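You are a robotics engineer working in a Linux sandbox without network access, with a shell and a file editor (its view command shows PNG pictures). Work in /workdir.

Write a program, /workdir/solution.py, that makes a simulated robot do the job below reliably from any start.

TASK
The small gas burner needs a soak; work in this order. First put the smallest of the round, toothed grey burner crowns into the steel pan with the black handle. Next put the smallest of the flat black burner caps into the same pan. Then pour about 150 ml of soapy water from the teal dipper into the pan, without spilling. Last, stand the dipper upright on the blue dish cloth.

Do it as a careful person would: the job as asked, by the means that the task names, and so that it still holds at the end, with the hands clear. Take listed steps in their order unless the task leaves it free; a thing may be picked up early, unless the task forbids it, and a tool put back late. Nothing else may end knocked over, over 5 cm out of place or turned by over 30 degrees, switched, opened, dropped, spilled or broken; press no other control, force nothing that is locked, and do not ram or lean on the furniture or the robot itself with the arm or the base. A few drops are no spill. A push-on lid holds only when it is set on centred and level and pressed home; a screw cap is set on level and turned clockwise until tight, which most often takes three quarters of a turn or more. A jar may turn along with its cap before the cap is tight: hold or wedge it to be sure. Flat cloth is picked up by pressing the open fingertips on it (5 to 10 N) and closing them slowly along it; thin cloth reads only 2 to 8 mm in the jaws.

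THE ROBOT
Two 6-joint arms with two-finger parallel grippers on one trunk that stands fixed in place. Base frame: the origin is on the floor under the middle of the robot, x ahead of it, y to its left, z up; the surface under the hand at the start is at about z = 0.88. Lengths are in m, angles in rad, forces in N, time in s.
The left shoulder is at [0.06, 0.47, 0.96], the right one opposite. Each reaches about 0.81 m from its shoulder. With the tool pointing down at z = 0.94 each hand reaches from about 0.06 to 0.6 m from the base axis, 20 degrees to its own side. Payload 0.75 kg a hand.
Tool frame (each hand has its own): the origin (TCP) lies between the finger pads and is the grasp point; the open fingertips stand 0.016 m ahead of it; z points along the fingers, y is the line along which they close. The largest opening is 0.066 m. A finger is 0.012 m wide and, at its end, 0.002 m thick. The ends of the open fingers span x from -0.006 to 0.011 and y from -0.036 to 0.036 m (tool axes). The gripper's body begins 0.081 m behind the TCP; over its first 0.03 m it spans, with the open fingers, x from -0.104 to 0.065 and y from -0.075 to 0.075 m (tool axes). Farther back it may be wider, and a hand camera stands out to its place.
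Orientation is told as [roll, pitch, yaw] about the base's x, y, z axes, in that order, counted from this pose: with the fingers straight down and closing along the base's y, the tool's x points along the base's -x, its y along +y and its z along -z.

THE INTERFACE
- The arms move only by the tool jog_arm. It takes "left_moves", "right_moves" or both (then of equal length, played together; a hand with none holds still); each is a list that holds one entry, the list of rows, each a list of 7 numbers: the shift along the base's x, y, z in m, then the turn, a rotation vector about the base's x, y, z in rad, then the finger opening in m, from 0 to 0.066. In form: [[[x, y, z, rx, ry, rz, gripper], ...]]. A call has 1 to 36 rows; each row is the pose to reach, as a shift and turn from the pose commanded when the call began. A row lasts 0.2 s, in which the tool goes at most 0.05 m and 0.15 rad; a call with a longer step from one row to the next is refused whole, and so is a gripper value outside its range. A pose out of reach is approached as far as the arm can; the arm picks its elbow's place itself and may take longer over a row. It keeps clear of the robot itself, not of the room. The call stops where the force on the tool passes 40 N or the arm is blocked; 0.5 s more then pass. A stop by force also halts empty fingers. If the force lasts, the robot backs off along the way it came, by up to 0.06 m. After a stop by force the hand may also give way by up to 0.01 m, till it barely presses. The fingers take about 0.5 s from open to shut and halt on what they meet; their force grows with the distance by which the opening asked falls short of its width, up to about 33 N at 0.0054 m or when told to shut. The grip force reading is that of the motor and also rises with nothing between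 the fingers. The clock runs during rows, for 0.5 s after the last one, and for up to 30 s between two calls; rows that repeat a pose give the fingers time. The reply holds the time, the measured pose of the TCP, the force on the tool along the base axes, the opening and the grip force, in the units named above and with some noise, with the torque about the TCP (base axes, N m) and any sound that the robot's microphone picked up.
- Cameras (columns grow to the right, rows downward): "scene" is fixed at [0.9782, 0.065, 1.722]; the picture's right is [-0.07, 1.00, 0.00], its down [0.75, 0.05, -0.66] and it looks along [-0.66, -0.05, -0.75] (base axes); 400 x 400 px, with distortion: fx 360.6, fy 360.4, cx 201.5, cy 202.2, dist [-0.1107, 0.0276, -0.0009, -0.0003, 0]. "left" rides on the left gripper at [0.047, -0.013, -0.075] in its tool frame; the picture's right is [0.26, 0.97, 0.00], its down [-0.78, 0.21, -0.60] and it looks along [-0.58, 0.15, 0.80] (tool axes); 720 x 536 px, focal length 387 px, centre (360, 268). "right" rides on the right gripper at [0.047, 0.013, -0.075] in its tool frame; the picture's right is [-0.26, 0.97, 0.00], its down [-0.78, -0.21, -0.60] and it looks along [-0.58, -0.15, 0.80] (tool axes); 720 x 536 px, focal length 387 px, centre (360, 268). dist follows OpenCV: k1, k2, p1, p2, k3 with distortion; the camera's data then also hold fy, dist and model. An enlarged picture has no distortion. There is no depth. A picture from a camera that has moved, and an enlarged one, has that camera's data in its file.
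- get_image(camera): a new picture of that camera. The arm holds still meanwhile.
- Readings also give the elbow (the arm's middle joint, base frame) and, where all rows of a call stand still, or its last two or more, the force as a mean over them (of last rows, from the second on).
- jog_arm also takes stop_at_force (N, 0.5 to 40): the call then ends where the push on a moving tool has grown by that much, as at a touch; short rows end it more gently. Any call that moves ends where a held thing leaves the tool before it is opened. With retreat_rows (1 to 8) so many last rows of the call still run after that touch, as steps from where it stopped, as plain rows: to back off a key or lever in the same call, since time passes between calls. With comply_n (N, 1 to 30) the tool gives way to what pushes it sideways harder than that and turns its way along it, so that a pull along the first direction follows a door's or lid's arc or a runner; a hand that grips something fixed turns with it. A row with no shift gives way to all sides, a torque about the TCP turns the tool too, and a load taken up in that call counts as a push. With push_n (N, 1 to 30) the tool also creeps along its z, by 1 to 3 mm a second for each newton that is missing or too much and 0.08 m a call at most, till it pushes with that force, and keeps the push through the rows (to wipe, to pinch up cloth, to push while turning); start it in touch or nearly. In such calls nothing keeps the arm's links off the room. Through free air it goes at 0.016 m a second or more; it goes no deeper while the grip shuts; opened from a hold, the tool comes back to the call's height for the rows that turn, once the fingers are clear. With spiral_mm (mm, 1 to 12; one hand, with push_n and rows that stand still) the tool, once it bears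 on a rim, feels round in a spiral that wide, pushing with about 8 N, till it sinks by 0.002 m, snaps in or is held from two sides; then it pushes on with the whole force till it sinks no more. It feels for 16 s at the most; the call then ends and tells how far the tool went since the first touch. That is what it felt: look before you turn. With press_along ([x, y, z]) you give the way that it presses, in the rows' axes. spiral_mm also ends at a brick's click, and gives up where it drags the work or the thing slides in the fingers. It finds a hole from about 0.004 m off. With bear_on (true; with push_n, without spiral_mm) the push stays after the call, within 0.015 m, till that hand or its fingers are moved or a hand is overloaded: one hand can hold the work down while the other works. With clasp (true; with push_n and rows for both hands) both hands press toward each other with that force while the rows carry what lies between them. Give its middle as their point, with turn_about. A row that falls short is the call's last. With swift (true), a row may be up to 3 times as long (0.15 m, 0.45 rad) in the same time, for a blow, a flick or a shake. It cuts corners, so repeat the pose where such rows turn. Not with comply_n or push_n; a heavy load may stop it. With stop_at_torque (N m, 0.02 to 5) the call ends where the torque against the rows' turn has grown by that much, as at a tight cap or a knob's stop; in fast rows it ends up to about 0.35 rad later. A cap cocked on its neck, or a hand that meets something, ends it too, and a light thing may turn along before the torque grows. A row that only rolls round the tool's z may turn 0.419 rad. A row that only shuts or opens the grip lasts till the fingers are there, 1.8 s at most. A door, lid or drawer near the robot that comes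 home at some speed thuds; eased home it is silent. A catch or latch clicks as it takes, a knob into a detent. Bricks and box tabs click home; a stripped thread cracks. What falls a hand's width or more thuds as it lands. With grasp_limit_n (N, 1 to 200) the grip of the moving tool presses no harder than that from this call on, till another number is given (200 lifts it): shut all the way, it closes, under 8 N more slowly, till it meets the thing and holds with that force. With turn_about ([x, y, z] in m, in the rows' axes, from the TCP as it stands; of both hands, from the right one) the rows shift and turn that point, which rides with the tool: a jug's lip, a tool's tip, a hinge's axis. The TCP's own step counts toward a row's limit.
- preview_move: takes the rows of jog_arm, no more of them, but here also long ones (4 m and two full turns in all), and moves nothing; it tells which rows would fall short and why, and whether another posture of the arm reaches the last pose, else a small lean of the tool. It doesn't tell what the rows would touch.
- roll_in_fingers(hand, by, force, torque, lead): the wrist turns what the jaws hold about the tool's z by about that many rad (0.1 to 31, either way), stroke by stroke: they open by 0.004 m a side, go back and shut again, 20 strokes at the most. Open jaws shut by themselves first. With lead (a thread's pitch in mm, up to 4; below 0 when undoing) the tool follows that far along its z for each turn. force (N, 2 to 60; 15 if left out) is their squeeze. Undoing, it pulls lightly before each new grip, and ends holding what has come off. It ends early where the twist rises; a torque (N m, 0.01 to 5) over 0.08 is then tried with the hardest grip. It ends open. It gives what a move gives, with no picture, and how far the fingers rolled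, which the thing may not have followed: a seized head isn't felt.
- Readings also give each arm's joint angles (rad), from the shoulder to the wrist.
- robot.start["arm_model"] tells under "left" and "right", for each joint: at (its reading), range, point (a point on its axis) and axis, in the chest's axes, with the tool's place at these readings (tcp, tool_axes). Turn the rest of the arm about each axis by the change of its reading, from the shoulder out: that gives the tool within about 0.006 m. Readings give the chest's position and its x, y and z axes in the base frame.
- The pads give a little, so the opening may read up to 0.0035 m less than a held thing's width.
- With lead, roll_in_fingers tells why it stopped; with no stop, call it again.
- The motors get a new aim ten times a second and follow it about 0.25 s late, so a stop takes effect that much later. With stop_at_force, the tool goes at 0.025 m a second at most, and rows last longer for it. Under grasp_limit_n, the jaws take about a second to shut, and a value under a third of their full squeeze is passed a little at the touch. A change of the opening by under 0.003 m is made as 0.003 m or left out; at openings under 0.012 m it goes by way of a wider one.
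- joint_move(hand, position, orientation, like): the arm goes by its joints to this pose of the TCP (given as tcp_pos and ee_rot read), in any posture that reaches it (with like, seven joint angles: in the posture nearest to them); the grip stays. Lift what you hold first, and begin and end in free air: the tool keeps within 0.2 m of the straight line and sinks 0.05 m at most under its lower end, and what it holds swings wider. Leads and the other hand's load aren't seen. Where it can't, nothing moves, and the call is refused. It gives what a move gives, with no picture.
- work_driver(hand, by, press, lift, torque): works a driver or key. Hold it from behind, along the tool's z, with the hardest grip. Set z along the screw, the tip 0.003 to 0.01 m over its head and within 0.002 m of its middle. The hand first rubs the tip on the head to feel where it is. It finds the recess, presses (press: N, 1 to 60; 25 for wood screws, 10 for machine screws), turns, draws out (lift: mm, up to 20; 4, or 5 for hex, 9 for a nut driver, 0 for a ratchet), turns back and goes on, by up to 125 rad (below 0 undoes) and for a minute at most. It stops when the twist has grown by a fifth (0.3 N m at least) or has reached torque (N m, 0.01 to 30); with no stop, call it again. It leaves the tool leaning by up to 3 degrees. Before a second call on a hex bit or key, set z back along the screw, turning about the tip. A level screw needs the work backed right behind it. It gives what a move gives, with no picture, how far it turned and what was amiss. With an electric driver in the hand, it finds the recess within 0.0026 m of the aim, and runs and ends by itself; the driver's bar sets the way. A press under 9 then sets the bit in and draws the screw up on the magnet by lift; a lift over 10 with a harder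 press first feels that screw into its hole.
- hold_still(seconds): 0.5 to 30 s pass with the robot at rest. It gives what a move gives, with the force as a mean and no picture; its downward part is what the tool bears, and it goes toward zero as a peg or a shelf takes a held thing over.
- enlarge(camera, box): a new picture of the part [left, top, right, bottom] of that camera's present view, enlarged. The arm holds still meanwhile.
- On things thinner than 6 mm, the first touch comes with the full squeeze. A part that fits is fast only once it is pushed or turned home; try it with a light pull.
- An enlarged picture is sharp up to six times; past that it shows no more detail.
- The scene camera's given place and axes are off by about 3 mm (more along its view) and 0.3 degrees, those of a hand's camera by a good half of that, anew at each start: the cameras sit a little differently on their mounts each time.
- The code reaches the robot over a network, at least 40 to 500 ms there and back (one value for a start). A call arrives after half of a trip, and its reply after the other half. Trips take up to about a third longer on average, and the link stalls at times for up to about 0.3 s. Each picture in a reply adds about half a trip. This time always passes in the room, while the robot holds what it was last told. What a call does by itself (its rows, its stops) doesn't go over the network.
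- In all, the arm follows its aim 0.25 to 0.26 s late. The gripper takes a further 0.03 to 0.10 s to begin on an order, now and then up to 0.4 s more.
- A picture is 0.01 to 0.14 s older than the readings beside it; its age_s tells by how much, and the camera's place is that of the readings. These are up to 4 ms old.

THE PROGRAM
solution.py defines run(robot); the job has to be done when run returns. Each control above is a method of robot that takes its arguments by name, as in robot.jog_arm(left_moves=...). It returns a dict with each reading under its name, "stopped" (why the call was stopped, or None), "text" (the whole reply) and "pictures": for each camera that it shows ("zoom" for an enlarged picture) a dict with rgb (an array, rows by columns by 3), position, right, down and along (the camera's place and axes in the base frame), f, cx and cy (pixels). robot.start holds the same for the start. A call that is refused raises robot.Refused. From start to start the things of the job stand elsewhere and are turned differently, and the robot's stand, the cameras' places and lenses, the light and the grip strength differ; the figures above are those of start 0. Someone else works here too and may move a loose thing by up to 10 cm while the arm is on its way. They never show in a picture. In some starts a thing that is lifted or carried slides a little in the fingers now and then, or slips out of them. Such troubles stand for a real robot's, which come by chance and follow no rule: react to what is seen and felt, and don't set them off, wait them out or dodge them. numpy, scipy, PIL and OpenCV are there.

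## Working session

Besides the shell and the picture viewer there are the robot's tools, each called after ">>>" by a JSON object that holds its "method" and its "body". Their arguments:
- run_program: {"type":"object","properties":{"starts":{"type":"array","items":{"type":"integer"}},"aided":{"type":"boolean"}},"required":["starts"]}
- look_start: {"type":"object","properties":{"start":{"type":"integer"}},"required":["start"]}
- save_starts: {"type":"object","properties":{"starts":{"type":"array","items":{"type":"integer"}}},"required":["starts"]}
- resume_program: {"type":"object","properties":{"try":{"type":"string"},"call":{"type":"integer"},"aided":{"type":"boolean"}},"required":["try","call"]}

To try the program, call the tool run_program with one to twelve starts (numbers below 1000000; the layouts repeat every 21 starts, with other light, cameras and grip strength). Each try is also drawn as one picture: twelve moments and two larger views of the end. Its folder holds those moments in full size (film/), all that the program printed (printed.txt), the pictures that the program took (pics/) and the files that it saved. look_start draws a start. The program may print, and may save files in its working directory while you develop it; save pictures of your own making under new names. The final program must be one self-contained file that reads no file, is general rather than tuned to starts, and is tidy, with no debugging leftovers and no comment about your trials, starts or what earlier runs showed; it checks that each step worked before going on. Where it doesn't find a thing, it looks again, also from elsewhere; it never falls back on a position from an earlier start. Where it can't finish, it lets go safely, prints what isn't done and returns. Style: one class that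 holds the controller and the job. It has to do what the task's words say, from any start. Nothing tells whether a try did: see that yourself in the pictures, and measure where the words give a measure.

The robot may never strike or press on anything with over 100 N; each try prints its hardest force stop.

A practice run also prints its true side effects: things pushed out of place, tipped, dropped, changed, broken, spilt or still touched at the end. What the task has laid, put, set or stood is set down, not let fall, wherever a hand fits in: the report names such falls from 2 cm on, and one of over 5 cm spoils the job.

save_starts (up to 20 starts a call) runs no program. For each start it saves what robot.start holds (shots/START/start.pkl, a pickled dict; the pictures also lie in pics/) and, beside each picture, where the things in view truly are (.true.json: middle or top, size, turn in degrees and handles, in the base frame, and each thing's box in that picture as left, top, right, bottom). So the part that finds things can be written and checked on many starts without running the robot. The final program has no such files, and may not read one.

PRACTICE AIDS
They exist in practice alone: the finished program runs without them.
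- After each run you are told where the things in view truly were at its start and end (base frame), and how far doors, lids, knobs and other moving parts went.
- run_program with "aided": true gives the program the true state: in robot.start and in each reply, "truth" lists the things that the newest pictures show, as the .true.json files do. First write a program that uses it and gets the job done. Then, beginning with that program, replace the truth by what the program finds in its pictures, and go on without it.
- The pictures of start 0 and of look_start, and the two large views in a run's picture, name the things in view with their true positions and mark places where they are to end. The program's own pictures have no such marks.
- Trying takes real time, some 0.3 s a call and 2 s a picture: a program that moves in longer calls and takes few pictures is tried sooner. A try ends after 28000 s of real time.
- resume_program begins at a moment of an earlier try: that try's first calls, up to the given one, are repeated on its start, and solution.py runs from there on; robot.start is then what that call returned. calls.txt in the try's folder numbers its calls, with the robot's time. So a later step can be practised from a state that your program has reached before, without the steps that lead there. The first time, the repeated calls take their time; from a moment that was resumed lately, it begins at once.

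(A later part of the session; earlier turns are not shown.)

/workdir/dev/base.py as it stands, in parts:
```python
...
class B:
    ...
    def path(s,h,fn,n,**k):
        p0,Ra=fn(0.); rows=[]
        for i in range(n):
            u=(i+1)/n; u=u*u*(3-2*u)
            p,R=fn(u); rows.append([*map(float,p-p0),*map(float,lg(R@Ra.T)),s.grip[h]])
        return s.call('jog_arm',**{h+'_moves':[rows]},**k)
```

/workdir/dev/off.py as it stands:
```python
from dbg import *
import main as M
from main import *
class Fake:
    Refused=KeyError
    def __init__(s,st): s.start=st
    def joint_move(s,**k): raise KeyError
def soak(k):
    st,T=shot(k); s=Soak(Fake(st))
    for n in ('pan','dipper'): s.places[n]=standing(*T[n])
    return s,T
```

>>> {"method": "run_program", "body": {"starts": [200,201,202,203,204,205,206,207,208,209,210,211]}}

```text
start 200: the program ran to its end; ended at 487 s after 214 calls; force stops 0; side effects: none; picture: runs/045_start200/film.png
truly, at the start (base frame, m): small burner crown middle [0.36, -0.315, 0.89], turned -149.0 degrees; milk pan middle [0.515, -0.063, 0.929], turned 0.0 degrees; small burner cap middle [0.48, -0.354, 0.882], turned 19.0 degrees; water dipper middle [0.34, 0.224, 0.925], turned -123.0 degrees; dish cloth middle [0.628, 0.113, 0.881], its own corners [[0.521, 0.21, 0.881], [0.529, 0.013, 0.881], [0.728, 0.02, 0.881], [0.72, 0.217, 0.881]], 100% lying open; washing up bowl middle [0.685, 0.505, 0.955], turned 0.0 degrees
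truly, at the end (base frame, m): milk pan middle [0.514, -0.064, 0.929], turned 0.0 degrees; water dipper middle [0.579, 0.156, 0.926], turned 149.0 degrees; dish cloth middle [0.629, 0.112, 0.881], its own corners [[0.523, 0.209, 0.881], [0.53, 0.013, 0.881], [0.729, 0.019, 0.881], [0.72, 0.216, 0.881]], 100% lying open; wok burner ring middle [0.615, -0.528, 0.883], turned -90.0 degrees
truly, parts that move: top drawer slides from 0 (shut) to 475 (open) mm: 0 at the start, 0 to 0 on the way, 0 at the end
Trying again: the cap slipped out of the hand.
Done; about 139 ml were poured.

start 201: the program ran to its end; ended at 312 s after 173 calls; force stops 0; side effects: none; picture: runs/045_start201/film.png
truly, at the start (base frame, m): small burner crown middle [0.303, -0.32, 0.89], turned -33.0 degrees; milk pan middle [0.354, -0.121, 0.929], turned -151.0 degrees; small burner cap middle [0.492, -0.328, 0.882], turned 0.0 degrees; water dipper middle [0.383, 0.194, 0.925], turned 110.0 degrees; dish cloth middle [0.628, 0.063, 0.881], its own corners [[0.521, 0.159, 0.881], [0.529, -0.037, 0.881], [0.728, -0.03, 0.881], [0.72, 0.167, 0.881]], 100% lying open; washing up bowl middle [0.685, 0.455, 0.955], turned 0.0 degrees
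truly, at the end (base frame, m): milk pan middle [0.354, -0.123, 0.929], turned -151.0 degrees; water dipper middle [0.585, 0.108, 0.926], turned 141.0 degrees; dish cloth middle [0.628, 0.063, 0.881], its own corners [[0.522, 0.159, 0.881], [0.53, -0.038, 0.881], [0.728, -0.03, 0.881], [0.72, 0.167, 0.881]], 100% lying open; wok burner ring middle [0.615, -0.578, 0.883], turned -90.0 degrees
Done; about 145 ml were poured.

start 202: the program ran to its end; ended at 322 s after 175 calls; force stops 0; side effects: none; picture: runs/045_start202/film.png
truly, at the start (base frame, m): small burner crown middle [0.356, -0.269, 0.89], turned -80.0 degrees; milk pan middle [0.515, -0.063, 0.929], turned 0.0 degrees; small burner cap middle [0.464, -0.287, 0.882], turned -53.0 degrees; water dipper middle [0.351, 0.2, 0.925], turned 22.0 degrees; dish cloth middle [0.628, 0.113, 0.881], its own corners [[0.521, 0.21, 0.881], [0.529, 0.013, 0.881], [0.728, 0.02, 0.881], [0.72, 0.217, 0.881]], 100% lying open
truly, at the end (base frame, m): small burner crown middle [0.442, -0.063, 0.897], turned 120.0 degrees; milk pan middle [0.515, -0.063, 0.929], turned 0.0 degrees; water dipper middle [0.577, 0.151, 0.926], turned 150.0 degrees; dish cloth middle [0.628, 0.113, 0.881], its own corners [[0.521, 0.21, 0.881], [0.529, 0.013, 0.881], [0.728, 0.02, 0.881], [0.72, 0.217, 0.881]], 100% lying open; wok burner ring middle [0.615, -0.528, 0.883], turned -90.0 degrees
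truly, parts that move: top drawer slides from 0 (shut) to 475 (open) mm: 0 at the start, 0 to 0 on the way, 0 at the end
Done; about 143 ml were poured.

start 203: the program ran to its end; ended at 399 s after 173 calls; force stops 0; side effects: none; picture: runs/045_start203/film.png
truly, at the start (base frame, m): small burner crown middle [0.266, -0.103, 0.89], turned 168.0 degrees; milk pan middle [0.515, -0.064, 0.929], turned 0.0 degrees; small burner cap middle [0.414, -0.257, 0.882], turned -132.0 degrees; water dipper middle [0.346, 0.332, 0.925], turned 77.0 degrees; dish cloth middle [0.628, 0.113, 0.881], its own corners [[0.521, 0.209, 0.881], [0.529, 0.013, 0.881], [0.728, 0.02, 0.881], [0.72, 0.217, 0.881]], 100% lying open
truly, at the end (base frame, m): small burner crown middle [0.442, -0.062, 0.897], turned -66.0 degrees; milk pan middle [0.515, -0.064, 0.929], turned 0.0 degrees; water dipper middle [0.577, 0.151, 0.926], turned 149.0 degrees; dish cloth middle [0.628, 0.113, 0.881], its own corners [[0.521, 0.209, 0.881], [0.529, 0.013, 0.881], [0.728, 0.02, 0.881], [0.72, 0.217, 0.881]], 100% lying open; wok burner ring middle [0.615, -0.528, 0.883], turned -90.0 degrees
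truly, parts that move: top drawer slides from 0 (shut) to 475 (open) mm: 0 at the start, 0 to 0 on the way, 0 at the end
Done; about 140 ml were poured.

start 204: the program ran to its end; ended at 511 s after 240 calls; force stops 0; side effects: none; picture: runs/045_start204/film.png
truly, at the start (base frame, m): small burner crown middle [0.31, -0.102, 0.89], turned -139.0 degrees; milk pan middle [0.515, 0.036, 0.929], turned 0.0 degrees; small burner cap middle [0.396, -0.192, 0.882], turned 18.0 degrees; water dipper middle [0.361, 0.264, 0.925], turned 174.0 degrees; dish cloth middle [0.628, 0.213, 0.881], its own corners [[0.521, 0.309, 0.881], [0.529, 0.113, 0.881], [0.728, 0.12, 0.881], [0.72, 0.317, 0.881]], 100% lying open
truly, at the end (base frame, m): small burner crown middle [0.441, 0.046, 0.897], turned -9.0 degrees; milk pan middle [0.513, 0.035, 0.929], turned 1.0 degrees; small burner cap middle [0.426, 0.07, 0.898], turned -167.0 degrees; water dipper middle [0.572, 0.246, 0.926], turned 155.0 degrees; dish cloth middle [0.628, 0.213, 0.881], its own corners [[0.521, 0.309, 0.881], [0.529, 0.113, 0.881], [0.728, 0.12, 0.881], [0.72, 0.317, 0.881]], 100% lying open; wok burner ring middle [0.615, -0.428, 0.883], turned -90.0 degrees
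truly, parts that move: top drawer slides from 0 (shut) to 475 (open) mm: 0 at the start, 0 to 0 on the way, 0 at the end
Trying again: the cap slipped out of the hand.
Done; about 137 ml were poured.

start 205: the program ran to its end; ended at 383 s after 198 calls; force stops 0; side effects: none; picture: runs/045_start205/film.png
truly, at the start (base frame, m): small burner crown middle [0.453, -0.209, 0.89], turned -130.0 degrees; milk pan middle [0.362, 0.016, 0.929], turned 170.0 degrees; small burner cap middle [0.369, -0.238, 0.882], turned -103.0 degrees; water dipper middle [0.352, 0.355, 0.925], turned 74.0 degrees; dish cloth middle [0.628, 0.163, 0.881], its own corners [[0.521, 0.259, 0.881], [0.529, 0.063, 0.881], [0.728, 0.07, 0.881], [0.72, 0.267, 0.881]], 100% lying open
truly, at the end (base frame, m): milk pan middle [0.36, 0.018, 0.929], turned 169.0 degrees; water dipper middle [0.577, 0.201, 0.926], turned 151.0 degrees; dish cloth middle [0.629, 0.163, 0.881], its own corners [[0.524, 0.258, 0.881], [0.531, 0.063, 0.881], [0.729, 0.069, 0.881], [0.721, 0.267, 0.881]], 100% lying open; wok burner ring middle [0.615, -0.478, 0.883], turned -90.0 degrees
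truly, parts that move: top drawer slides from 0 (shut) to 475 (open) mm: 0 at the start, 0 to 0 on the way, 0 at the end
Trying again: the crown is not where it was.
Done; about 161 ml were poured.

start 206: the program ran to its end; ended at 446 s after 201 calls; force stops 0; side effects: none; picture: runs/045_start206/film.png
truly, at the start (base frame, m): small burner crown middle [0.388, -0.215, 0.89], turned -24.0 degrees; milk pan middle [0.515, -0.064, 0.929], turned 0.0 degrees; small burner cap middle [0.373, -0.299, 0.882], turned -135.0 degrees; water dipper middle [0.365, 0.203, 0.925], turned -68.0 degrees; dish cloth middle [0.628, 0.113, 0.881], its own corners [[0.521, 0.209, 0.881], [0.529, 0.013, 0.881], [0.728, 0.02, 0.881], [0.72, 0.217, 0.881]], 100% lying open
truly, at the end (base frame, m): milk pan middle [0.515, -0.064, 0.929], turned 0.0 degrees; water dipper middle [0.575, 0.147, 0.926], turned 153.0 degrees; dish cloth middle [0.629, 0.112, 0.881], its own corners [[0.522, 0.207, 0.881], [0.532, 0.011, 0.881], [0.73, 0.019, 0.881], [0.721, 0.216, 0.881]], 100% lying open; wok burner ring middle [0.615, -0.528, 0.883], turned -90.0 degrees
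truly, parts that move: top drawer slides from 0 (shut) to 475 (open) mm: 0 at the start, 0 to 0 on the way, 0 at the end
Done; about 138 ml were poured.

start 207: the program ran to its end; ended at 562 s after 297 calls; force stops 0; side effects: cap small was dropped, not set down; small burner cap was let fall 8 cm into its place; picture: runs/045_start207/film.png
truly, at the start (base frame, m): small burner crown middle [0.363, -0.237, 0.89], turned 178.0 degrees; milk pan middle [0.515, -0.014, 0.929], turned 0.0 degrees; small burner cap middle [0.439, -0.207, 0.882], turned 169.0 degrees; water dipper middle [0.335, 0.309, 0.925], turned 54.0 degrees; dish cloth middle [0.628, 0.163, 0.881], its own corners [[0.521, 0.259, 0.881], [0.529, 0.063, 0.881], [0.728, 0.07, 0.881], [0.72, 0.267, 0.881]], 100% lying open
truly, at the end (base frame, m): milk pan middle [0.515, -0.014, 0.929], turned 1.0 degrees; water dipper middle [0.577, 0.205, 0.926], turned 150.0 degrees; dish cloth middle [0.628, 0.163, 0.881], its own corners [[0.521, 0.259, 0.881], [0.529, 0.063, 0.881], [0.728, 0.07, 0.881], [0.72, 0.267, 0.881]], 100% lying open; wok burner ring middle [0.615, -0.478, 0.883], turned -90.0 degrees
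truly, parts that move: top drawer slides from 0 (shut) to 475 (open) mm: 0 at the start, 0 to 0 on the way, 0 at the end
Trying again: the cap has slid to its rounded edge.
Trying again: the cap slipped out of the hand.
Trying again: the cap is nowhere to be seen.
Trying again: the cap is nowhere to be seen.
Done; about 143 ml were poured.

start 208: the program ran to its end; ended at 532 s after 254 calls; force stops 0; side effects: none; picture: runs/045_start208/film.png
truly, at the start (base frame, m): small burner crown middle [0.375, -0.166, 0.89], turned -5.0 degrees; milk pan middle [0.515, -0.014, 0.929], turned 0.0 degrees; small burner cap middle [0.491, -0.159, 0.882], turned 55.0 degrees; water dipper middle [0.341, 0.243, 0.925], turned -105.0 degrees; dish cloth middle [0.628, 0.163, 0.881], its own corners [[0.521, 0.259, 0.881], [0.529, 0.063, 0.881], [0.728, 0.07, 0.881], [0.72, 0.267, 0.881]], 100% lying open
truly, at the end (base frame, m): small burner crown middle [0.44, -0.005, 0.897], turned -86.0 degrees; milk pan middle [0.514, -0.014, 0.929], turned 1.0 degrees; water dipper middle [0.576, 0.202, 0.926], turned 152.0 degrees; dish cloth middle [0.629, 0.163, 0.881], its own corners [[0.523, 0.26, 0.881], [0.531, 0.064, 0.881], [0.728, 0.07, 0.881], [0.721, 0.267, 0.881]], 100% lying open; wok burner ring middle [0.615, -0.478, 0.883], turned -90.0 degrees
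truly, parts that move: top drawer slides from 0 (shut) to 475 (open) mm: 0 at the start, 0 to 0 on the way, 0 at the end
Trying again: the cap slipped out of the hand.
Trying again: the cap slipped out of the hand.
Done; about 137 ml were poured.

start 209: the program ran to its end; ended at 453 s after 208 calls; force stops 0; side effects: none; picture: runs/045_start209/film.png
truly, at the start (base frame, m): small burner crown middle [0.426, -0.32, 0.89], turned 123.0 degrees; milk pan middle [0.482, -0.081, 0.929], turned 3.0 degrees; small burner cap middle [0.403, -0.22, 0.882], turned -134.0 degrees; water dipper middle [0.427, 0.167, 0.925], turned -93.0 degrees; dish cloth middle [0.628, 0.113, 0.881], its own corners [[0.521, 0.21, 0.881], [0.529, 0.013, 0.881], [0.728, 0.02, 0.881], [0.72, 0.217, 0.881]], 100% lying open; washing up bowl middle [0.685, 0.505, 0.955], turned 0.0 degrees
truly, at the end (base frame, m): milk pan middle [0.481, -0.081, 0.929], turned 3.0 degrees; water dipper middle [0.577, 0.151, 0.926], turned 150.0 degrees; dish cloth middle [0.628, 0.113, 0.881], its own corners [[0.522, 0.209, 0.881], [0.53, 0.012, 0.881], [0.728, 0.02, 0.881], [0.72, 0.217, 0.881]], 100% lying open; wok burner ring middle [0.615, -0.528, 0.883], turned -90.0 degrees
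Done; about 141 ml were poured.

start 210: the program ran to its end; ended at 322 s after 171 calls; force stops 0; side effects: none; picture: runs/045_start210/film.png
truly, at the start (base frame, m): small burner crown middle [0.314, -0.317, 0.89], turned 63.0 degrees; milk pan middle [0.342, -0.009, 0.929], turned -171.0 degrees; small burner cap middle [0.344, -0.175, 0.882], turned -70.0 degrees; water dipper middle [0.38, 0.265, 0.925], turned 96.0 degrees; dish cloth middle [0.628, 0.113, 0.881], its own corners [[0.521, 0.209, 0.881], [0.529, 0.013, 0.881], [0.728, 0.02, 0.881], [0.72, 0.217, 0.881]], 100% lying open
truly, at the end (base frame, m): small burner crown middle [0.418, 0.0, 0.897], turned -74.0 degrees; milk pan middle [0.344, -0.008, 0.929], turned -172.0 degrees; water dipper middle [0.576, 0.15, 0.926], turned 152.0 degrees; dish cloth middle [0.628, 0.113, 0.881], its own corners [[0.521, 0.209, 0.881], [0.529, 0.013, 0.881], [0.728, 0.02, 0.881], [0.72, 0.217, 0.881]], 100% lying open; wok burner ring middle [0.615, -0.528, 0.883], turned -90.0 degrees
truly, parts that move: top drawer slides from 0 (shut) to 475 (open) mm: 0 at the start, 0 to 0 on the way, 0 at the end
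Done; about 142 ml were poured.

start 211: the program ran to its end; ended at 341 s after 176 calls; force stops 0; side effects: none; picture: runs/045_start211/film.png
truly, at the start (base frame, m): small burner crown middle [0.343, -0.26, 0.89], turned -119.0 degrees; milk pan middle [0.515, -0.063, 0.929], turned 0.0 degrees; small burner cap middle [0.465, -0.196, 0.882], turned 151.0 degrees; water dipper middle [0.33, 0.219, 0.925], turned -104.0 degrees; dish cloth middle [0.628, 0.113, 0.881], its own corners [[0.521, 0.21, 0.881], [0.529, 0.013, 0.881], [0.728, 0.02, 0.881], [0.72, 0.217, 0.881]], 100% lying open
truly, at the end (base frame, m): small burner crown middle [0.447, -0.065, 0.897], turned 124.0 degrees; milk pan middle [0.519, -0.065, 0.929], turned 2.0 degrees; water dipper middle [0.576, 0.151, 0.926], turned 150.0 degrees; dish cloth middle [0.628, 0.113, 0.881], its own corners [[0.521, 0.21, 0.881], [0.529, 0.013, 0.881], [0.728, 0.02, 0.881], [0.72, 0.217, 0.881]], 100% lying open; wok burner ring middle [0.615, -0.528, 0.883], turned -90.0 degrees
truly, parts that move: top drawer slides from 0 (shut) to 475 (open) mm: 0 at the start, 0 to 0 on the way, 0 at the end
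Done; about 153 ml were poured.
```

View /workdir/runs/045_start207/film.png

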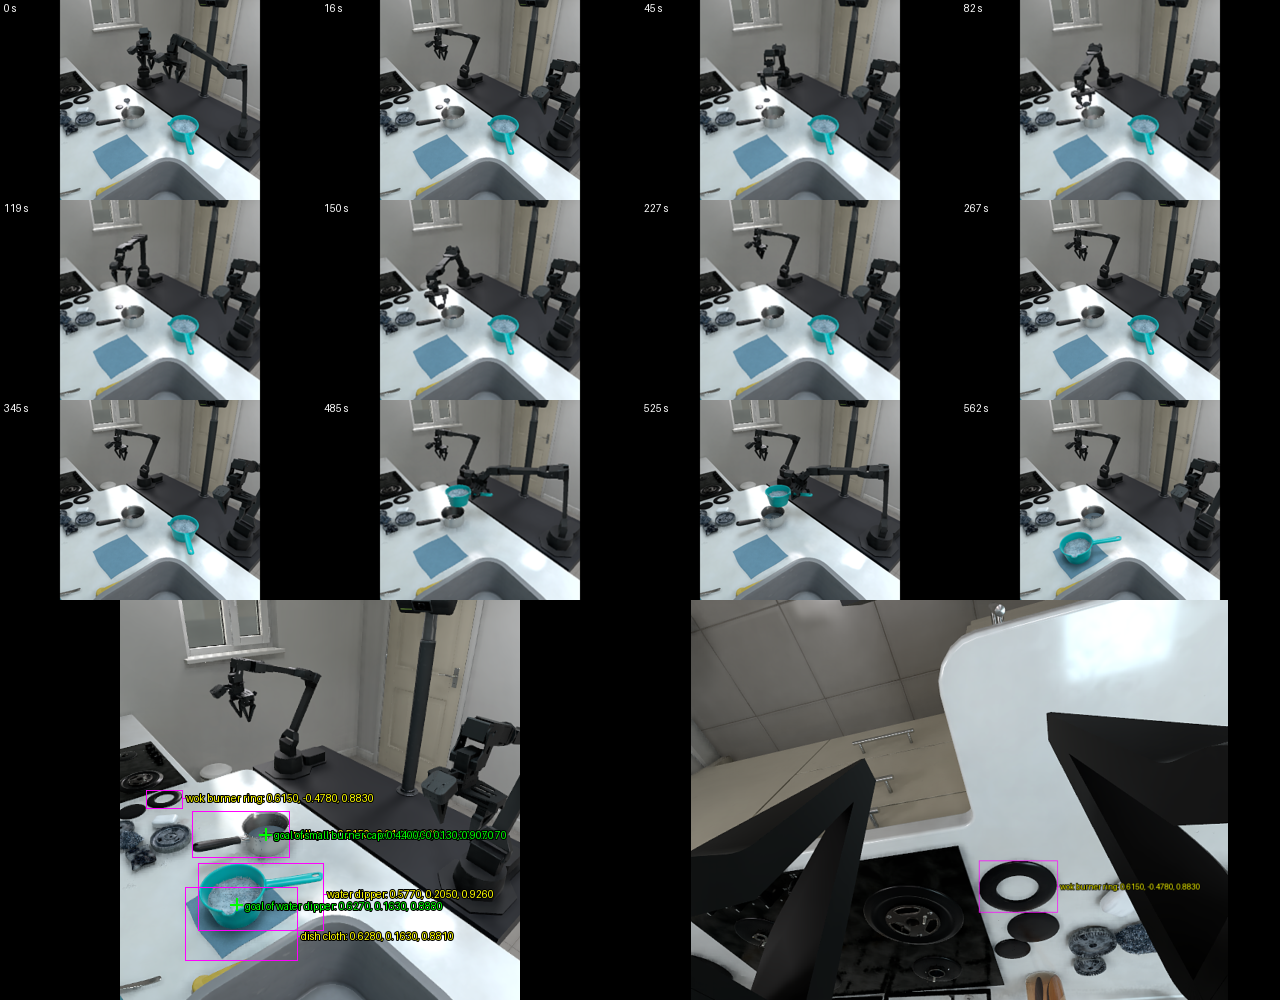

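```bash
cd /workdir; ls runs/045_start207 runs/045_start207/film; ls runs/045_start207/pics | wc -l; cat dev/pics.py; cat dev/ends.py; cat runs/045_start207/calls.txt | cut -c1-200 | sed -n 55,140p
```

```text
runs/045_start207:
calls.txt
film
film.png
pics
printed.txt
solution.py

runs/045_start207/film:
00_0s.png
01_16s.png
02_45s.png
03_82s.png
04_119s.png
05_150s.png
06_227s.png
07_267s.png
08_345s.png
09_485s.png
10_525s.png
11_562s.png
316
# pics.py run n,n,n : saved pictures of a try
from off import *
import sys,glob
r=sys.argv[1]; ims=[]
for n in map(int,sys.argv[2].split(',')):
    f=glob.glob(f'/workdir/runs/{r}/pics/{n:03d}_*.png')[0]; im=cv2.imread(f)[...,::-1]; im=cv2.resize(im,(330,330*im.shape[0]//im.shape[1]),interpolation=cv2.INTER_AREA).copy(); label(im,n); ims.append(im)
tile(ims,min(4,len(ims)))
from off import *
import sys,glob,os
ims=[]
for d in sorted(sum([glob.glob(f'/workdir/runs/{p}*') for p in sys.argv[1:]],[])):
    if not os.path.exists(d+'/log.pkl'): continue
    L=pickle.load(open(d+'/log.pkl','rb'))
    p=L[-1][2]['pictures'].get('zoom')
    if p is None: continue
    im=cv2.resize(unpack(p)['rgb'],(330,330),interpolation=cv2.INTER_AREA).copy()
    cv2.putText(im,d.split('/')[-1],(3,14),0,.5,(255,0,0),1); ims.append(im)
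while len(ims)%6: ims.append(ims[0]*0)
cv2.imwrite('/tmp/m.png',np.vstack([np.hstack(ims[i:i+6]) for i in range(0,len(ims),6)])[...,::-1])
55 115.0 s jog_arm
56 115.1 s enlarge
57 115.4 s enlarge
58 119.1 s jog_arm
59 119.2 s get_image
60 124.0 s jog_arm
61 125.5 s jog_arm
62 125.6 s get_image
63 128.4 s jog_arm
64 128.6 s get_image
65 131.1 s jog_arm
66 131.2 s get_image
67 133.2 s jog_arm
68 134.6 s jog_arm
69 136.1 s jog_arm
70 138.0 s jog_arm
71 139.9 s jog_arm
72 141.7 s jog_arm
73 149.9 s jog_arm
74 155.4 s jog_arm
75 160.9 s jog_arm
76 163.2 s jog_arm
77 165.0 s jog_arm
78 168.7 s jog_arm
79 174.8 s jog_arm
80 176.4 s jog_arm
81 176.6 s enlarge
82 176.9 s enlarge
83 181.7 s jog_arm
84 181.9 s get_image
85 186.7 s jog_arm
86 188.2 s jog_arm
87 188.3 s get_image
88 191.2 s jog_arm
89 192.7 s jog_arm
90 194.1 s jog_arm
91 194.2 s get_image
92 196.8 s jog_arm
93 197.0 s get_image
94 199.0 s jog_arm
95 200.9 s jog_arm
96 202.7 s jog_arm
97 204.6 s jog_arm
98 212.9 s jog_arm
99 213.0 s enlarge
100 216.6 s jog_arm
101 221.8 s jog_arm
102 227.1 s jog_arm
103 229.3 s jog_arm
104 236.0 s jog_arm
105 236.2 s get_image
106 236.7 s get_image
107 242.6 s jog_arm
108 242.7 s get_image
109 243.3 s get_image
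110 248.8 s jog_arm
111 254.1 s jog_arm
112 254.2 s get_image
113 254.7 s get_image
114 256.7 s jog_arm
115 256.8 s enlarge
116 264.1 s jog_arm
117 264.2 s get_image
118 264.5 s enlarge
119 264.8 s enlarge
120 265.1 s enlarge
121 265.4 s enlarge
122 265.8 s enlarge
123 266.1 s enlarge
124 266.4 s enlarge
125 266.7 s enlarge
126 267.0 s get_image
127 267.5 s enlarge
128 267.8 s enlarge
129 268.1 s enlarge
130 268.5 s enlarge
131 268.9 s enlarge
132 269.1 s enlarge
133 269.4 s enlarge
134 269.8 s enlarge
135 274.9 s jog_arm
136 275.1 s get_image
137 278.2 s jog_arm
138 278.4 s get_image
139 283.1 s jog_arm
140 283.2 s get_image
```

```bash
cd /workdir; ls runs/045_start207/pics | grep png | tr '\n' ' '; echo; sed -n 140,240p runs/045_start207/calls.txt | awk '{printf "%s:%s:%s ", $1,$2,$4}'; cat runs/045_start207/printed.txt
```

```text
000_left.png 000_right.png 000_scene.png 007_scene.png 008_zoom.png 009_zoom.png 010_zoom.png 011_zoom.png 012_scene.png 013_zoom.png 014_scene.png 015_zoom.png 016_scene.png 017_zoom.png 019_right.png 022_right.png 027_right.png 030_right.png 032_zoom.png 033_zoom.png 036_right.png 040_right.png 042_right.png 045_right.png 054_zoom.png 070_right.png 071_right.png 073_zoom.png 074_zoom.png 077_right.png 081_right.png 083_right.png 085_right.png 105_zoom.png 106_zoom.png 108_right.png 112_right.png 116_right.png 119_right.png 126_zoom.png 133_right.png 134_right.png 137_right.png 138_right.png 141_right.png 142_right.png 145_zoom.png 147_scene.png 148_zoom.png 149_zoom.png 150_zoom.png 151_zoom.png 152_zoom.png 153_zoom.png 154_zoom.png 155_zoom.png 156_scene.png 157_zoom.png 158_zoom.png 159_zoom.png 160_zoom.png 161_zoom.png 162_zoom.png 163_zoom.png 164_zoom.png 166_right.png 168_right.png 171_right.png 173_right.png 175_right.png 177_right.png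 180_right.png 182_right.png 186_right.png 187_right.png 190_right.png 191_right.png 194_right.png 195_right.png 197_zoom.png 200_scene.png 201_zoom.png 202_zoom.png 203_zoom.png 204_zoom.png 205_zoom.png 206_zoom.png 207_zoom.png 208_zoom.png 209_scene.png 210_zoom.png 211_zoom.png 212_zoom.png 213_zoom.png 214_zoom.png 215_zoom.png 216_zoom.png 217_zoom.png 219_right.png 221_right.png 223_right.png 226_right.png 228_right.png 230_right.png 232_right.png 234_right.png 239_right.png 240_right.png 242_right.png 243_right.png 247_right.png 248_right.png 251_zoom.png 252_zoom.png 254_left.png 256_left.png 260_left.png 263_left.png 265_left.png 267_zoom.png 269_zoom.png 271_zoom.png 274_zoom.png 275_zoom.png 277_zoom.png 278_zoom.png 280_zoom.png 281_zoom.png 283_zoom.png 284_zoom.png 286_zoom.png 287_zoom.png 289_zoom.png 290_zoom.png 293_zoom.png 295_zoom.png 297_zoom.png 299_zoom.png 304_zoom.png 308_zoom.png 310_zoom.png 312_zoom.png 313_scene.png 314_zoom.png 316_zoom.png 317_zoom.png 319_zoom.png 320_zoom.png 322_zoom.png 323_zoom.png 325_zoom.png 326_scene.png 327_zoom.png 329_zoom.png 331_zoom.png 333_zoom.png 337_zoom.png 338_scene.png 
140:283.2:get_image 141:287.0:jog_arm 142:287.1:get_image 143:290.0:jog_arm 144:290.1:get_image 145:294.2:jog_arm 146:294.3:get_image 147:298.4:jog_arm 148:298.6:get_image 149:302.4:jog_arm 150:302.6:get_image 151:305.1:jog_arm 152:306.7:jog_arm 153:313.4:jog_arm 154:313.5:get_image 155:314.1:get_image 156:319.8:jog_arm 157:320.0:get_image 158:320.4:get_image 159:326.2:jog_arm 160:331.7:jog_arm 161:331.8:get_image 162:332.3:get_image 163:334.2:jog_arm 164:334.4:enlarge 165:341.6:jog_arm 166:341.8:get_image 167:342.1:enlarge 168:342.4:enlarge 169:342.6:enlarge 170:343.0:enlarge 171:343.4:enlarge 172:343.7:enlarge 173:344.0:enlarge 174:344.2:enlarge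 175:344.5:get_image 176:344.9:enlarge 177:345.2:enlarge 178:345.5:enlarge 179:345.8:enlarge 180:346.2:enlarge 181:346.5:enlarge 182:346.8:enlarge 183:347.0:enlarge 184:352.2:jog_arm 185:352.3:get_image 186:355.4:jog_arm 187:355.6:get_image 188:360.3:jog_arm 189:360.4:get_image 190:364.2:jog_arm 191:364.3:get_image 192:367.1:jog_arm 193:367.3:get_image 194:371.3:jog_arm 195:371.4:get_image 196:375.5:jog_arm 197:375.7:get_image 198:379.4:jog_arm 199:379.6:get_image 200:382.1:jog_arm 201:383.7:jog_arm 202:390.4:jog_arm 203:390.5:get_image 204:391.1:get_image 205:396.9:jog_arm 206:397.0:get_image 207:397.7:get_image 208:403.4:jog_arm 209:408.8:jog_arm 210:409.0:get_image 211:409.6:get_image 212:417.0:jog_arm 213:418.6:jog_arm 214:418.9:enlarge 215:419.2:enlarge 216:423.2:jog_arm 217:423.4:get_image 218:429.0:jog_arm 219:429.2:get_image 220:434.5:jog_arm 221:439.6:jog_arm 222:439.7:get_image 223:443.2:jog_arm 224:444.7:jog_arm 225:444.8:get_image 226:447.6:jog_arm 227:447.7:get_image 228:450.4:jog_arm 229:450.6:enlarge 230:453.4:jog_arm 231:453.6:enlarge 232:455.9:jog_arm 233:456.0:enlarge 234:459.6:jog_arm 235:459.7:enlarge 236:461.4:enlarge 237:466.8:jog_arm 238:467.0:enlarge 239:467.2:enlarge 240:472.6:jog_arm Trying again: the cap has slid to its rounded edge.
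Trying again: the cap slipped out of the hand.
Trying again: the cap is nowhere to be seen.
Trying again: the cap is nowhere to be seen.
Done; about 143 ml were poured.
```

```bash
cd /workdir/dev; python pics.py 045_start207 71,134,138,142,187,191,195,240,243,248,126,106
```

```text
(no output)
```

View /tmp/m.png

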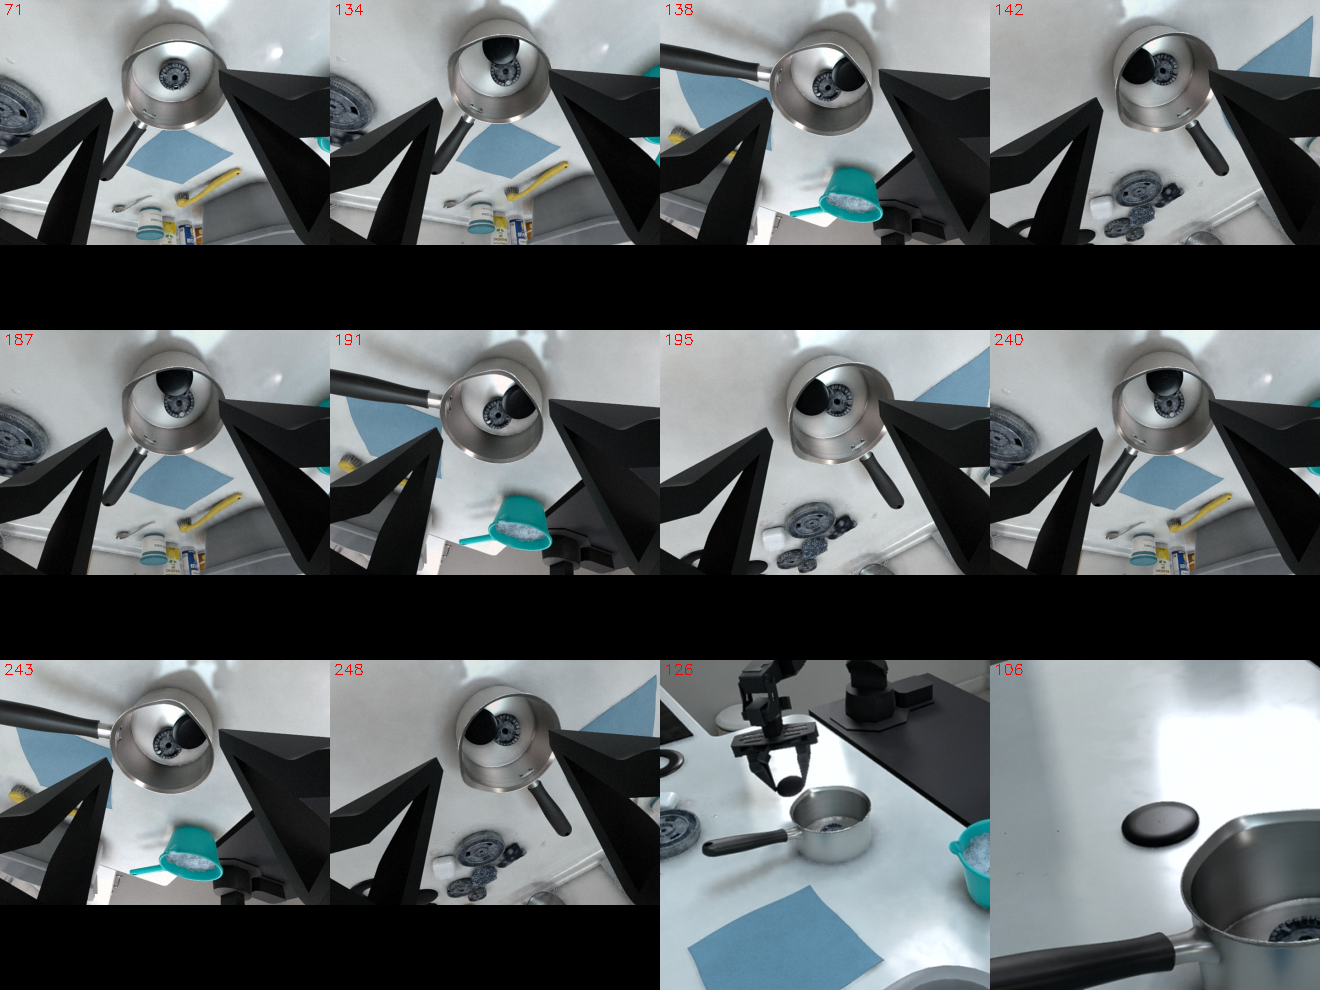

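```bash
cd /workdir/dev; cat off.py; cat > /tmp/ends2.py <<'E'
import sys,glob,cv2,numpy as np
sys.path.insert(0,'/workdir/dev')
ims=[]
for d in sorted(glob.glob(f'/workdir/runs/{sys.argv[1]}_*')):
    rs=sorted(glob.glob(d+'/pics/*_right.png')); zs=sorted(glob.glob(d+'/pics/*_zoom.png'))
    a=cv2.imread(rs[-1])[0:400,170:570]; b=cv2.imread(zs[-1])
    im=np.vstack([cv2.resize(x,(260,260),interpolation=cv2.INTER_AREA) for x in (a,b)])
    cv2.putText(im,d.split('start')[-1],(3,16),0,.6,(0,0,255),2); ims.append(im)
while len(ims)%6: ims.append(ims[0]*0)
cv2.imwrite('/tmp/m.png',np.vstack([np.hstack(ims[i:i+6]) for i in range(0,len(ims),6)]))
E
cp /tmp/ends2.py ends2.py; python ends2.py 045; for d in ../runs/0{29,30,35,36,37,38,44}_*; do echo -n "$(basename $d): "; grep -o "gauge([^)]*) -> [0-9.]*" $d/printed.txt | awk '{if(!f)f=$NF; printf "%.0f ", (NR==1? $NF: f-$NF)}'; grep -o "about [0-9]* ml" $d/printed.txt | tr '\n' ' '; echo; done
```

```text
from dbg import *
import main as M
from main import *
class Fake:
    Refused=KeyError
    def __init__(s,st): s.start=st
    def joint_move(s,**k): raise KeyError
def soak(k):
    st,T=shot(k); s=Soak(Fake(st))
    for n in ('pan','dipper'): s.places[n]=standing(*T[n])
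    return s,T
029_start100: about 147 ml 
029_start101: about 148 ml 
029_start102: about 152 ml 
029_start103: about 150 ml 
029_start104: about 159 ml 
029_start105: about 146 ml 
029_start106: about 146 ml 
029_start107: about 144 ml 
029_start108: about 144 ml 
029_start109: 
029_start110: 
029_start111: about 165 ml 
030_start112: about 160 ml 
030_start113: about 137 ml 
030_start114: about 139 ml 
030_start115: about 150 ml 
030_start116: about 151 ml 
030_start117: about 161 ml 
030_start118: about 150 ml 
030_start119: about 154 ml 
030_start120: about 144 ml 
030_start121: about 138 ml 
030_start122: about 153 ml 
030_start123: about 145 ml 
035_start130: about 142 ml 
035_start131: about 140 ml 
035_start132: about 147 ml 
035_start133: about 151 ml 
035_start134: about 143 ml 
035_start135: about 142 ml 
035_start136: about 171 ml 
035_start137: about 143 ml 
035_start138: about 148 ml 
035_start139: about 151 ml 
035_start140: about 154 ml 
035_start141: about 156 ml 
036_start142: about 146 ml 
036_start143: about 148 ml 
036_start144: about 152 ml 
036_start145: about 139 ml 
036_start146: about 164 ml 
036_start147: about 144 ml 
036_start148: about 152 ml 
036_start149: about 145 ml 
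036_start150: about 140 ml 
036_start151: about 147 ml 
036_start152: about 152 ml 
036_start153: about 140 ml 
037_start160: about 151 ml 
037_start161: 
037_start162: about 146 ml 
037_start163: about 138 ml 
037_start164: about 149 ml 
037_start165: about 141 ml 
037_start166: about 151 ml 
037_start167: 
037_start168: about 150 ml 
037_start169: about 148 ml 
037_start170: about 136 ml 
037_start171: about 139 ml 
038_start160: about 156 ml 
038_start161: 
038_start164: about 151 ml 
038_start167: about 147 ml 
038_start171: about 149 ml 
044_start169: 
044_start174: 
044_start181: 
044_start185: 
044_start186: 
044_start188: 
```

View /tmp/m.png

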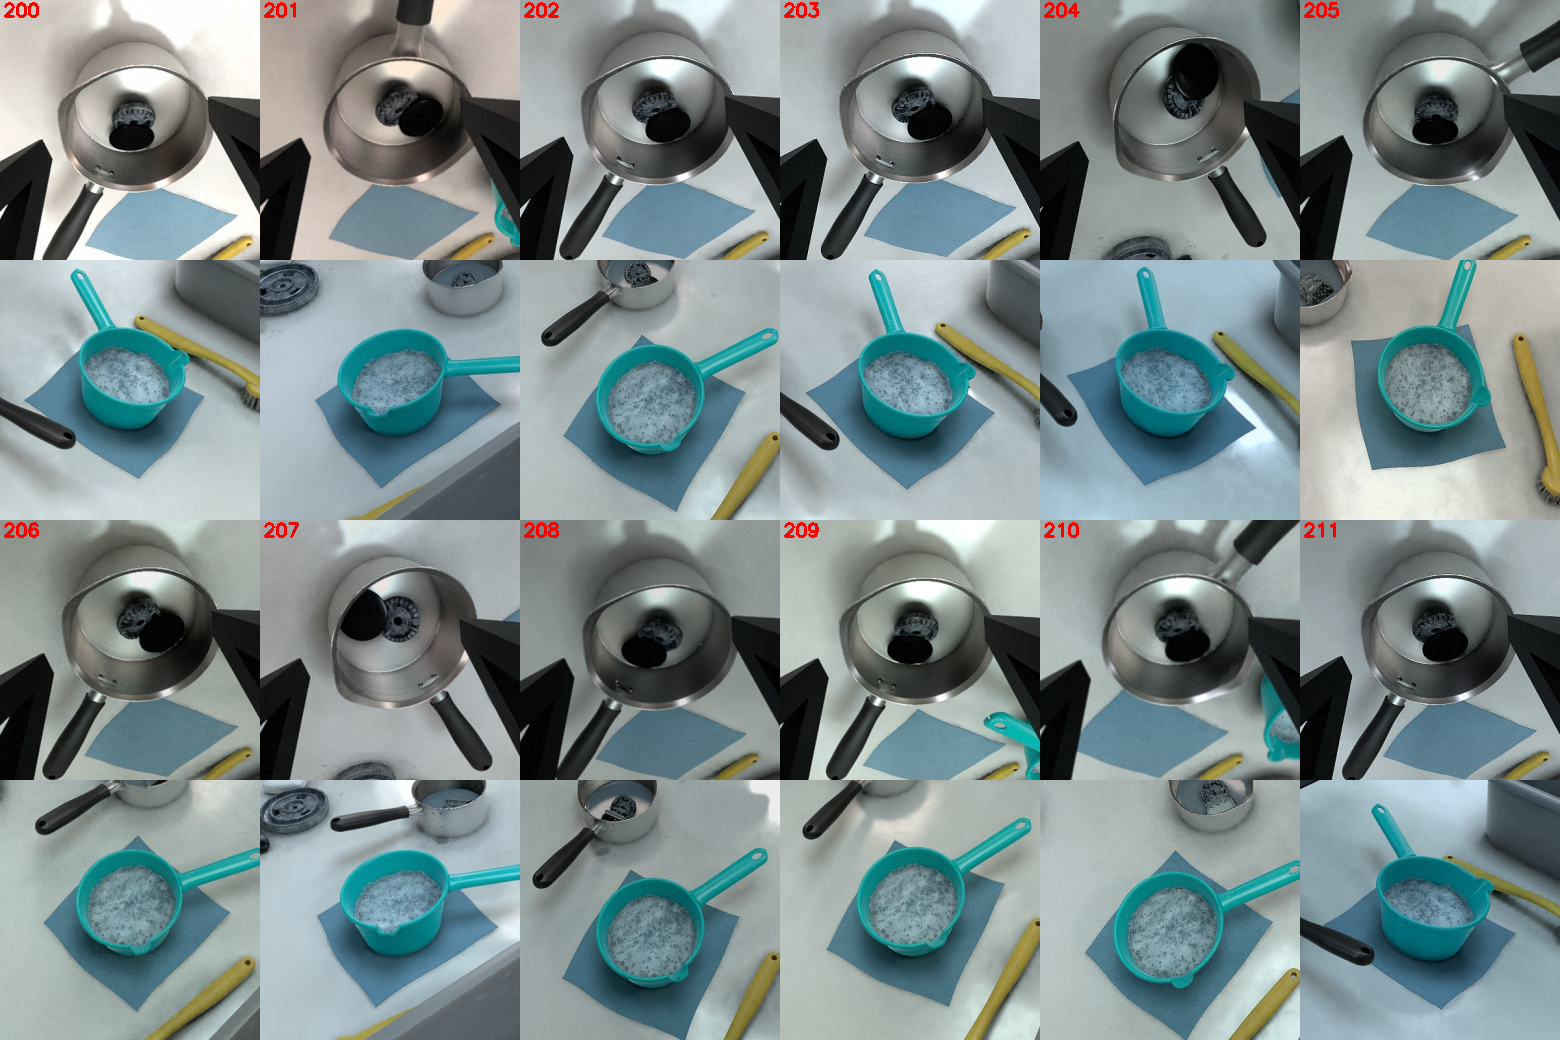

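```bash
cd /workdir/dev; grep -l -i "water\|ml" *.py | tr '\n' ' '; echo; grep -h -i "spil" ../runs/*/printed.txt | head; for f in t2[0-9].py t3[0-4].py t4[0-5].py; do echo "== $f: $(head -c 250 $f | tr '\n' ' ')"; done; grep -n "FILLED_SHARE\|0\.885" fix*.py main_v*.py | head
```

```text
dbg.py exp1.py fix11.py fix12.py fix17.py fix2.py fix5.py fix9.py gshow.py harness.py main.py main_036.py main_regrip.py main_v1.py main_v2.py main_v3.py main_v4.py main_v5.py main_v6.py main_v7.py main_v8.py p_head.py panset.py sim.py slide.py stub.py t19.py t22.py t56.py t9.py 
== t20.py: from off import * import sys for r in sys.argv[1:]:     print('==',r)     L=pickle.load(open(f'/workdir/runs/{r}/log.pkl','rb')); last={}     for n,(name,k,o) in enumerate(L):         for t in o.get('truth',[]):             if t['name'] in('milk pan'
== t21.py: from off import * import sys,glob,os for d in sorted(glob.glob('/workdir/runs/0[12]*')):     if not os.path.exists(d+'/log.pkl'): continue     L=pickle.load(open(d+'/log.pkl','rb')); last={}     for n,(name,k,o) in enumerate(L):         if 'right_gri
== t22.py: from off import * import sys,glob,os for d in sorted(sum([glob.glob(f'/workdir/runs/{p}*') for p in sys.argv[1:]],[])):     if not os.path.exists(d+'/log.pkl'): continue     L=pickle.load(open(d+'/log.pkl','rb')); last={}; pan=None; out=[]; seen=0; t
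== t23.py: from off import * import sys r=sys.argv[1]; lo,hi=int(sys.argv[2]),int(sys.argv[3]) J=pickle.load(open(f'/workdir/runs/{r}/jogs.pkl','rb')) np.set_printoptions(precision=1,suppress=True,linewidth=200) for n,name,hold,a0,ask0,sl0,path,a1,ask1,sl1 in J
== t24.py: from off import * import sys np.set_printoptions(precision=1,suppress=True,linewidth=200) for r in sys.argv[1:]:     L=pickle.load(open(f'/workdir/runs/{r}/log.pkl','rb'))     st=dict(L[0][2]); st['pictures']={k:unpack(v) for k,v in st['pictures'].it
== t25.py: from off import * import sys,glob np.set_printoptions(precision=1,suppress=True,linewidth=200) def readpose(o,a): return pose(o[a+'_tcp_pos'],Rotation.from_euler('xyz',o[a+'_ee_rot']).as_matrix()@TOOL_DOWN) def load(d,a):     L=pickle.load(open(d+'/l
== t26.py: from t25 import * import os # cache: per run/arm, commanded joint rows + jacobian wrt C0 offset def full(arm,C0,calls):     C=C0; Fs=[];Q0=[];ends=[];resets=[]; fresh=True     prev=None     for n,rows,q,M,stop,far,held in calls:         if stop or fa
== t27.py: from off import * import sys np.set_printoptions(precision=1,suppress=True,linewidth=200) data=pickle.load(open('/tmp/track.pkl','rb')) def levers(arm,Q):     frame=pose(np.zeros((len(Q),3))); A=[];P=[]     for axis,point,angle in zip(arm.axes,arm.po
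== t28.py: from t25 import * import os # cache: per run/arm, commanded joint rows + jacobian wrt C0 offset def full(arm,C0,calls):     C=C0; Fs=[];Q0=[];ends=[];resets=[]; fresh=True     prev=None     for n,rows,q,M,stop,far,held in calls:         if stop or fa
== t29.py: from off import * import sys np.set_printoptions(precision=1,suppress=True,linewidth=200) data=pickle.load(open('/tmp/track.pkl','rb')) def levers(arm,Q):     frame=pose(np.zeros((len(Q),3))); A=[];P=[]     for axis,point,angle in zip(arm.axes,arm.po
== t30.py: from off import * import sys np.set_printoptions(precision=1,suppress=True,linewidth=200) data=pickle.load(open('/tmp/track.pkl','rb')) def levers(arm,Q):     frame=pose(np.zeros((len(Q),3))); A=[];P=[]     for axis,point,angle in zip(arm.axes,arm.po
== t31.py: from off import * import sys,glob,re np.set_printoptions(precision=1,suppress=True,linewidth=200) for d in sorted(sum([glob.glob(f'/workdir/runs/{p}*') for p in sys.argv[1:]],[])):     T=open(d+'/trace.txt').read().split('\n'); F=pickle.load(open(d+'
== t32.py: from off import * import sys,glob,os np.set_printoptions(precision=1,suppress=True,linewidth=200) def readpose(o,a): return pose(o[a+'_tcp_pos'],Rotation.from_euler('xyz',o[a+'_ee_rot']).as_matrix()@TOOL_DOWN) for d in sorted(sum([glob.glob(f'/workdi
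== t33.py: from off import * import sys np.set_printoptions(precision=1,suppress=True,linewidth=200) r=sys.argv[1]; L=pickle.load(open(f'/workdir/runs/{r}/log.pkl','rb')) def readpose(o,a): return pose(o[a+'_tcp_pos'],Rotation.from_euler('xyz',o[a+'_ee_rot']).a
== t34.py: from off import * import sys,glob,os np.set_printoptions(precision=1,suppress=True,linewidth=200) def readpose(o,a): return pose(o[a+'_tcp_pos'],Rotation.from_euler('xyz',o[a+'_ee_rot']).as_matrix()@TOOL_DOWN) for d in sorted(sum([glob.glob(f'/workdi
== t40.py: import glob,re,sys,numpy as np for d in sorted(sum([glob.glob(f'/workdir/runs/{p}*') for p in sys.argv[1:]],[])):     try: T=open(d+'/trace.txt').read().split('\n')     except: continue     sh=[float(T[i-1].split()[-1]) for i,l in enumerate(T) if 'wa
== t41.py: from off import * import sys,time END=np.array([0.185,0,0.084]) def test(r,pics):     L=pickle.load(open(f'/workdir/runs/{r}/log.pkl','rb')); F=pickle.load(open(f'/workdir/runs/{r}/fits.pkl','rb'))     for n in pics:         f=[f for f in F if f[0]==
== t42.py: from off import * import sys,glob s,_=soak(0) for d in sorted(glob.glob('/workdir/runs/026*')):     J=pickle.load(open(d+'/jogs.pkl','rb'))     for j in J:         if j[1]=='right' and j[2]:             z=chain(s.right,j[6])[0][:,2,3]-.88            
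== t43.py: from off import * import sys,glob,os res={'T':[], 'F':[]} for d in sorted(sum([glob.glob(f'/workdir/runs/{p}*') for p in sys.argv[1:]],[])):     if not os.path.exists(d+'/fits.pkl'): continue     L=pickle.load(open(d+'/log.pkl','rb')); F=pickle.load(
== t44.py: from off import * ims=[] for r in ('026_start62','026_start68','026_start58'):     L=pickle.load(open(f'/workdir/runs/{r}/log.pkl','rb')); F=pickle.load(open(f'/workdir/runs/{r}/fits.pkl','rb'))     n,_,sh,pl=F[-1]; p=unpack(L[n][2]['pictures']['zoom
== t45.py: from off import * import sys for k in range(21):     s,T=soak(k); s.places['cap']=standing(T['cap'][0]); a=s.right     pinch=s.plan_pinch(CAP); f=pose(T['cap'][0])@pinch; s.hold=inv(f)@s.places['cap']; a.holding=CAP; a.gap=.0525; del s.places['cap'] 
fix9.py:2:edit(("""    return 1000 * np.sum(radii ** 2""","""    return FILLED_SHARE * 1000 * np.sum(radii ** 2"""),
fix9.py:6:FILLED_SHARE = 0.885
main_v2.py:363:FILLED_SHARE = 0.885
main_v2.py:371:    return FILLED_SHARE * 1000 * np.sum(radii ** 2 * (np.pi - np.arccos(cut) + cut * np.sqrt(1 - cut ** 2)))
main_v3.py:365:FILLED_SHARE = 0.885
main_v3.py:373:    return FILLED_SHARE * 1000 * np.sum(radii ** 2 * (np.pi - np.arccos(cut) + cut * np.sqrt(1 - cut ** 2)))
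main_v4.py:376:FILLED_SHARE = 0.885
main_v4.py:384:    return FILLED_SHARE * 1000 * np.sum(radii ** 2 * (np.pi - np.arccos(cut) + cut * np.sqrt(1 - cut ** 2)))
main_v5.py:384:FILLED_SHARE = 0.885
main_v5.py:392:    return FILLED_SHARE * 1000 * np.sum(radii ** 2 * (np.pi - np.arccos(cut) + cut * np.sqrt(1 - cut ** 2)))
```

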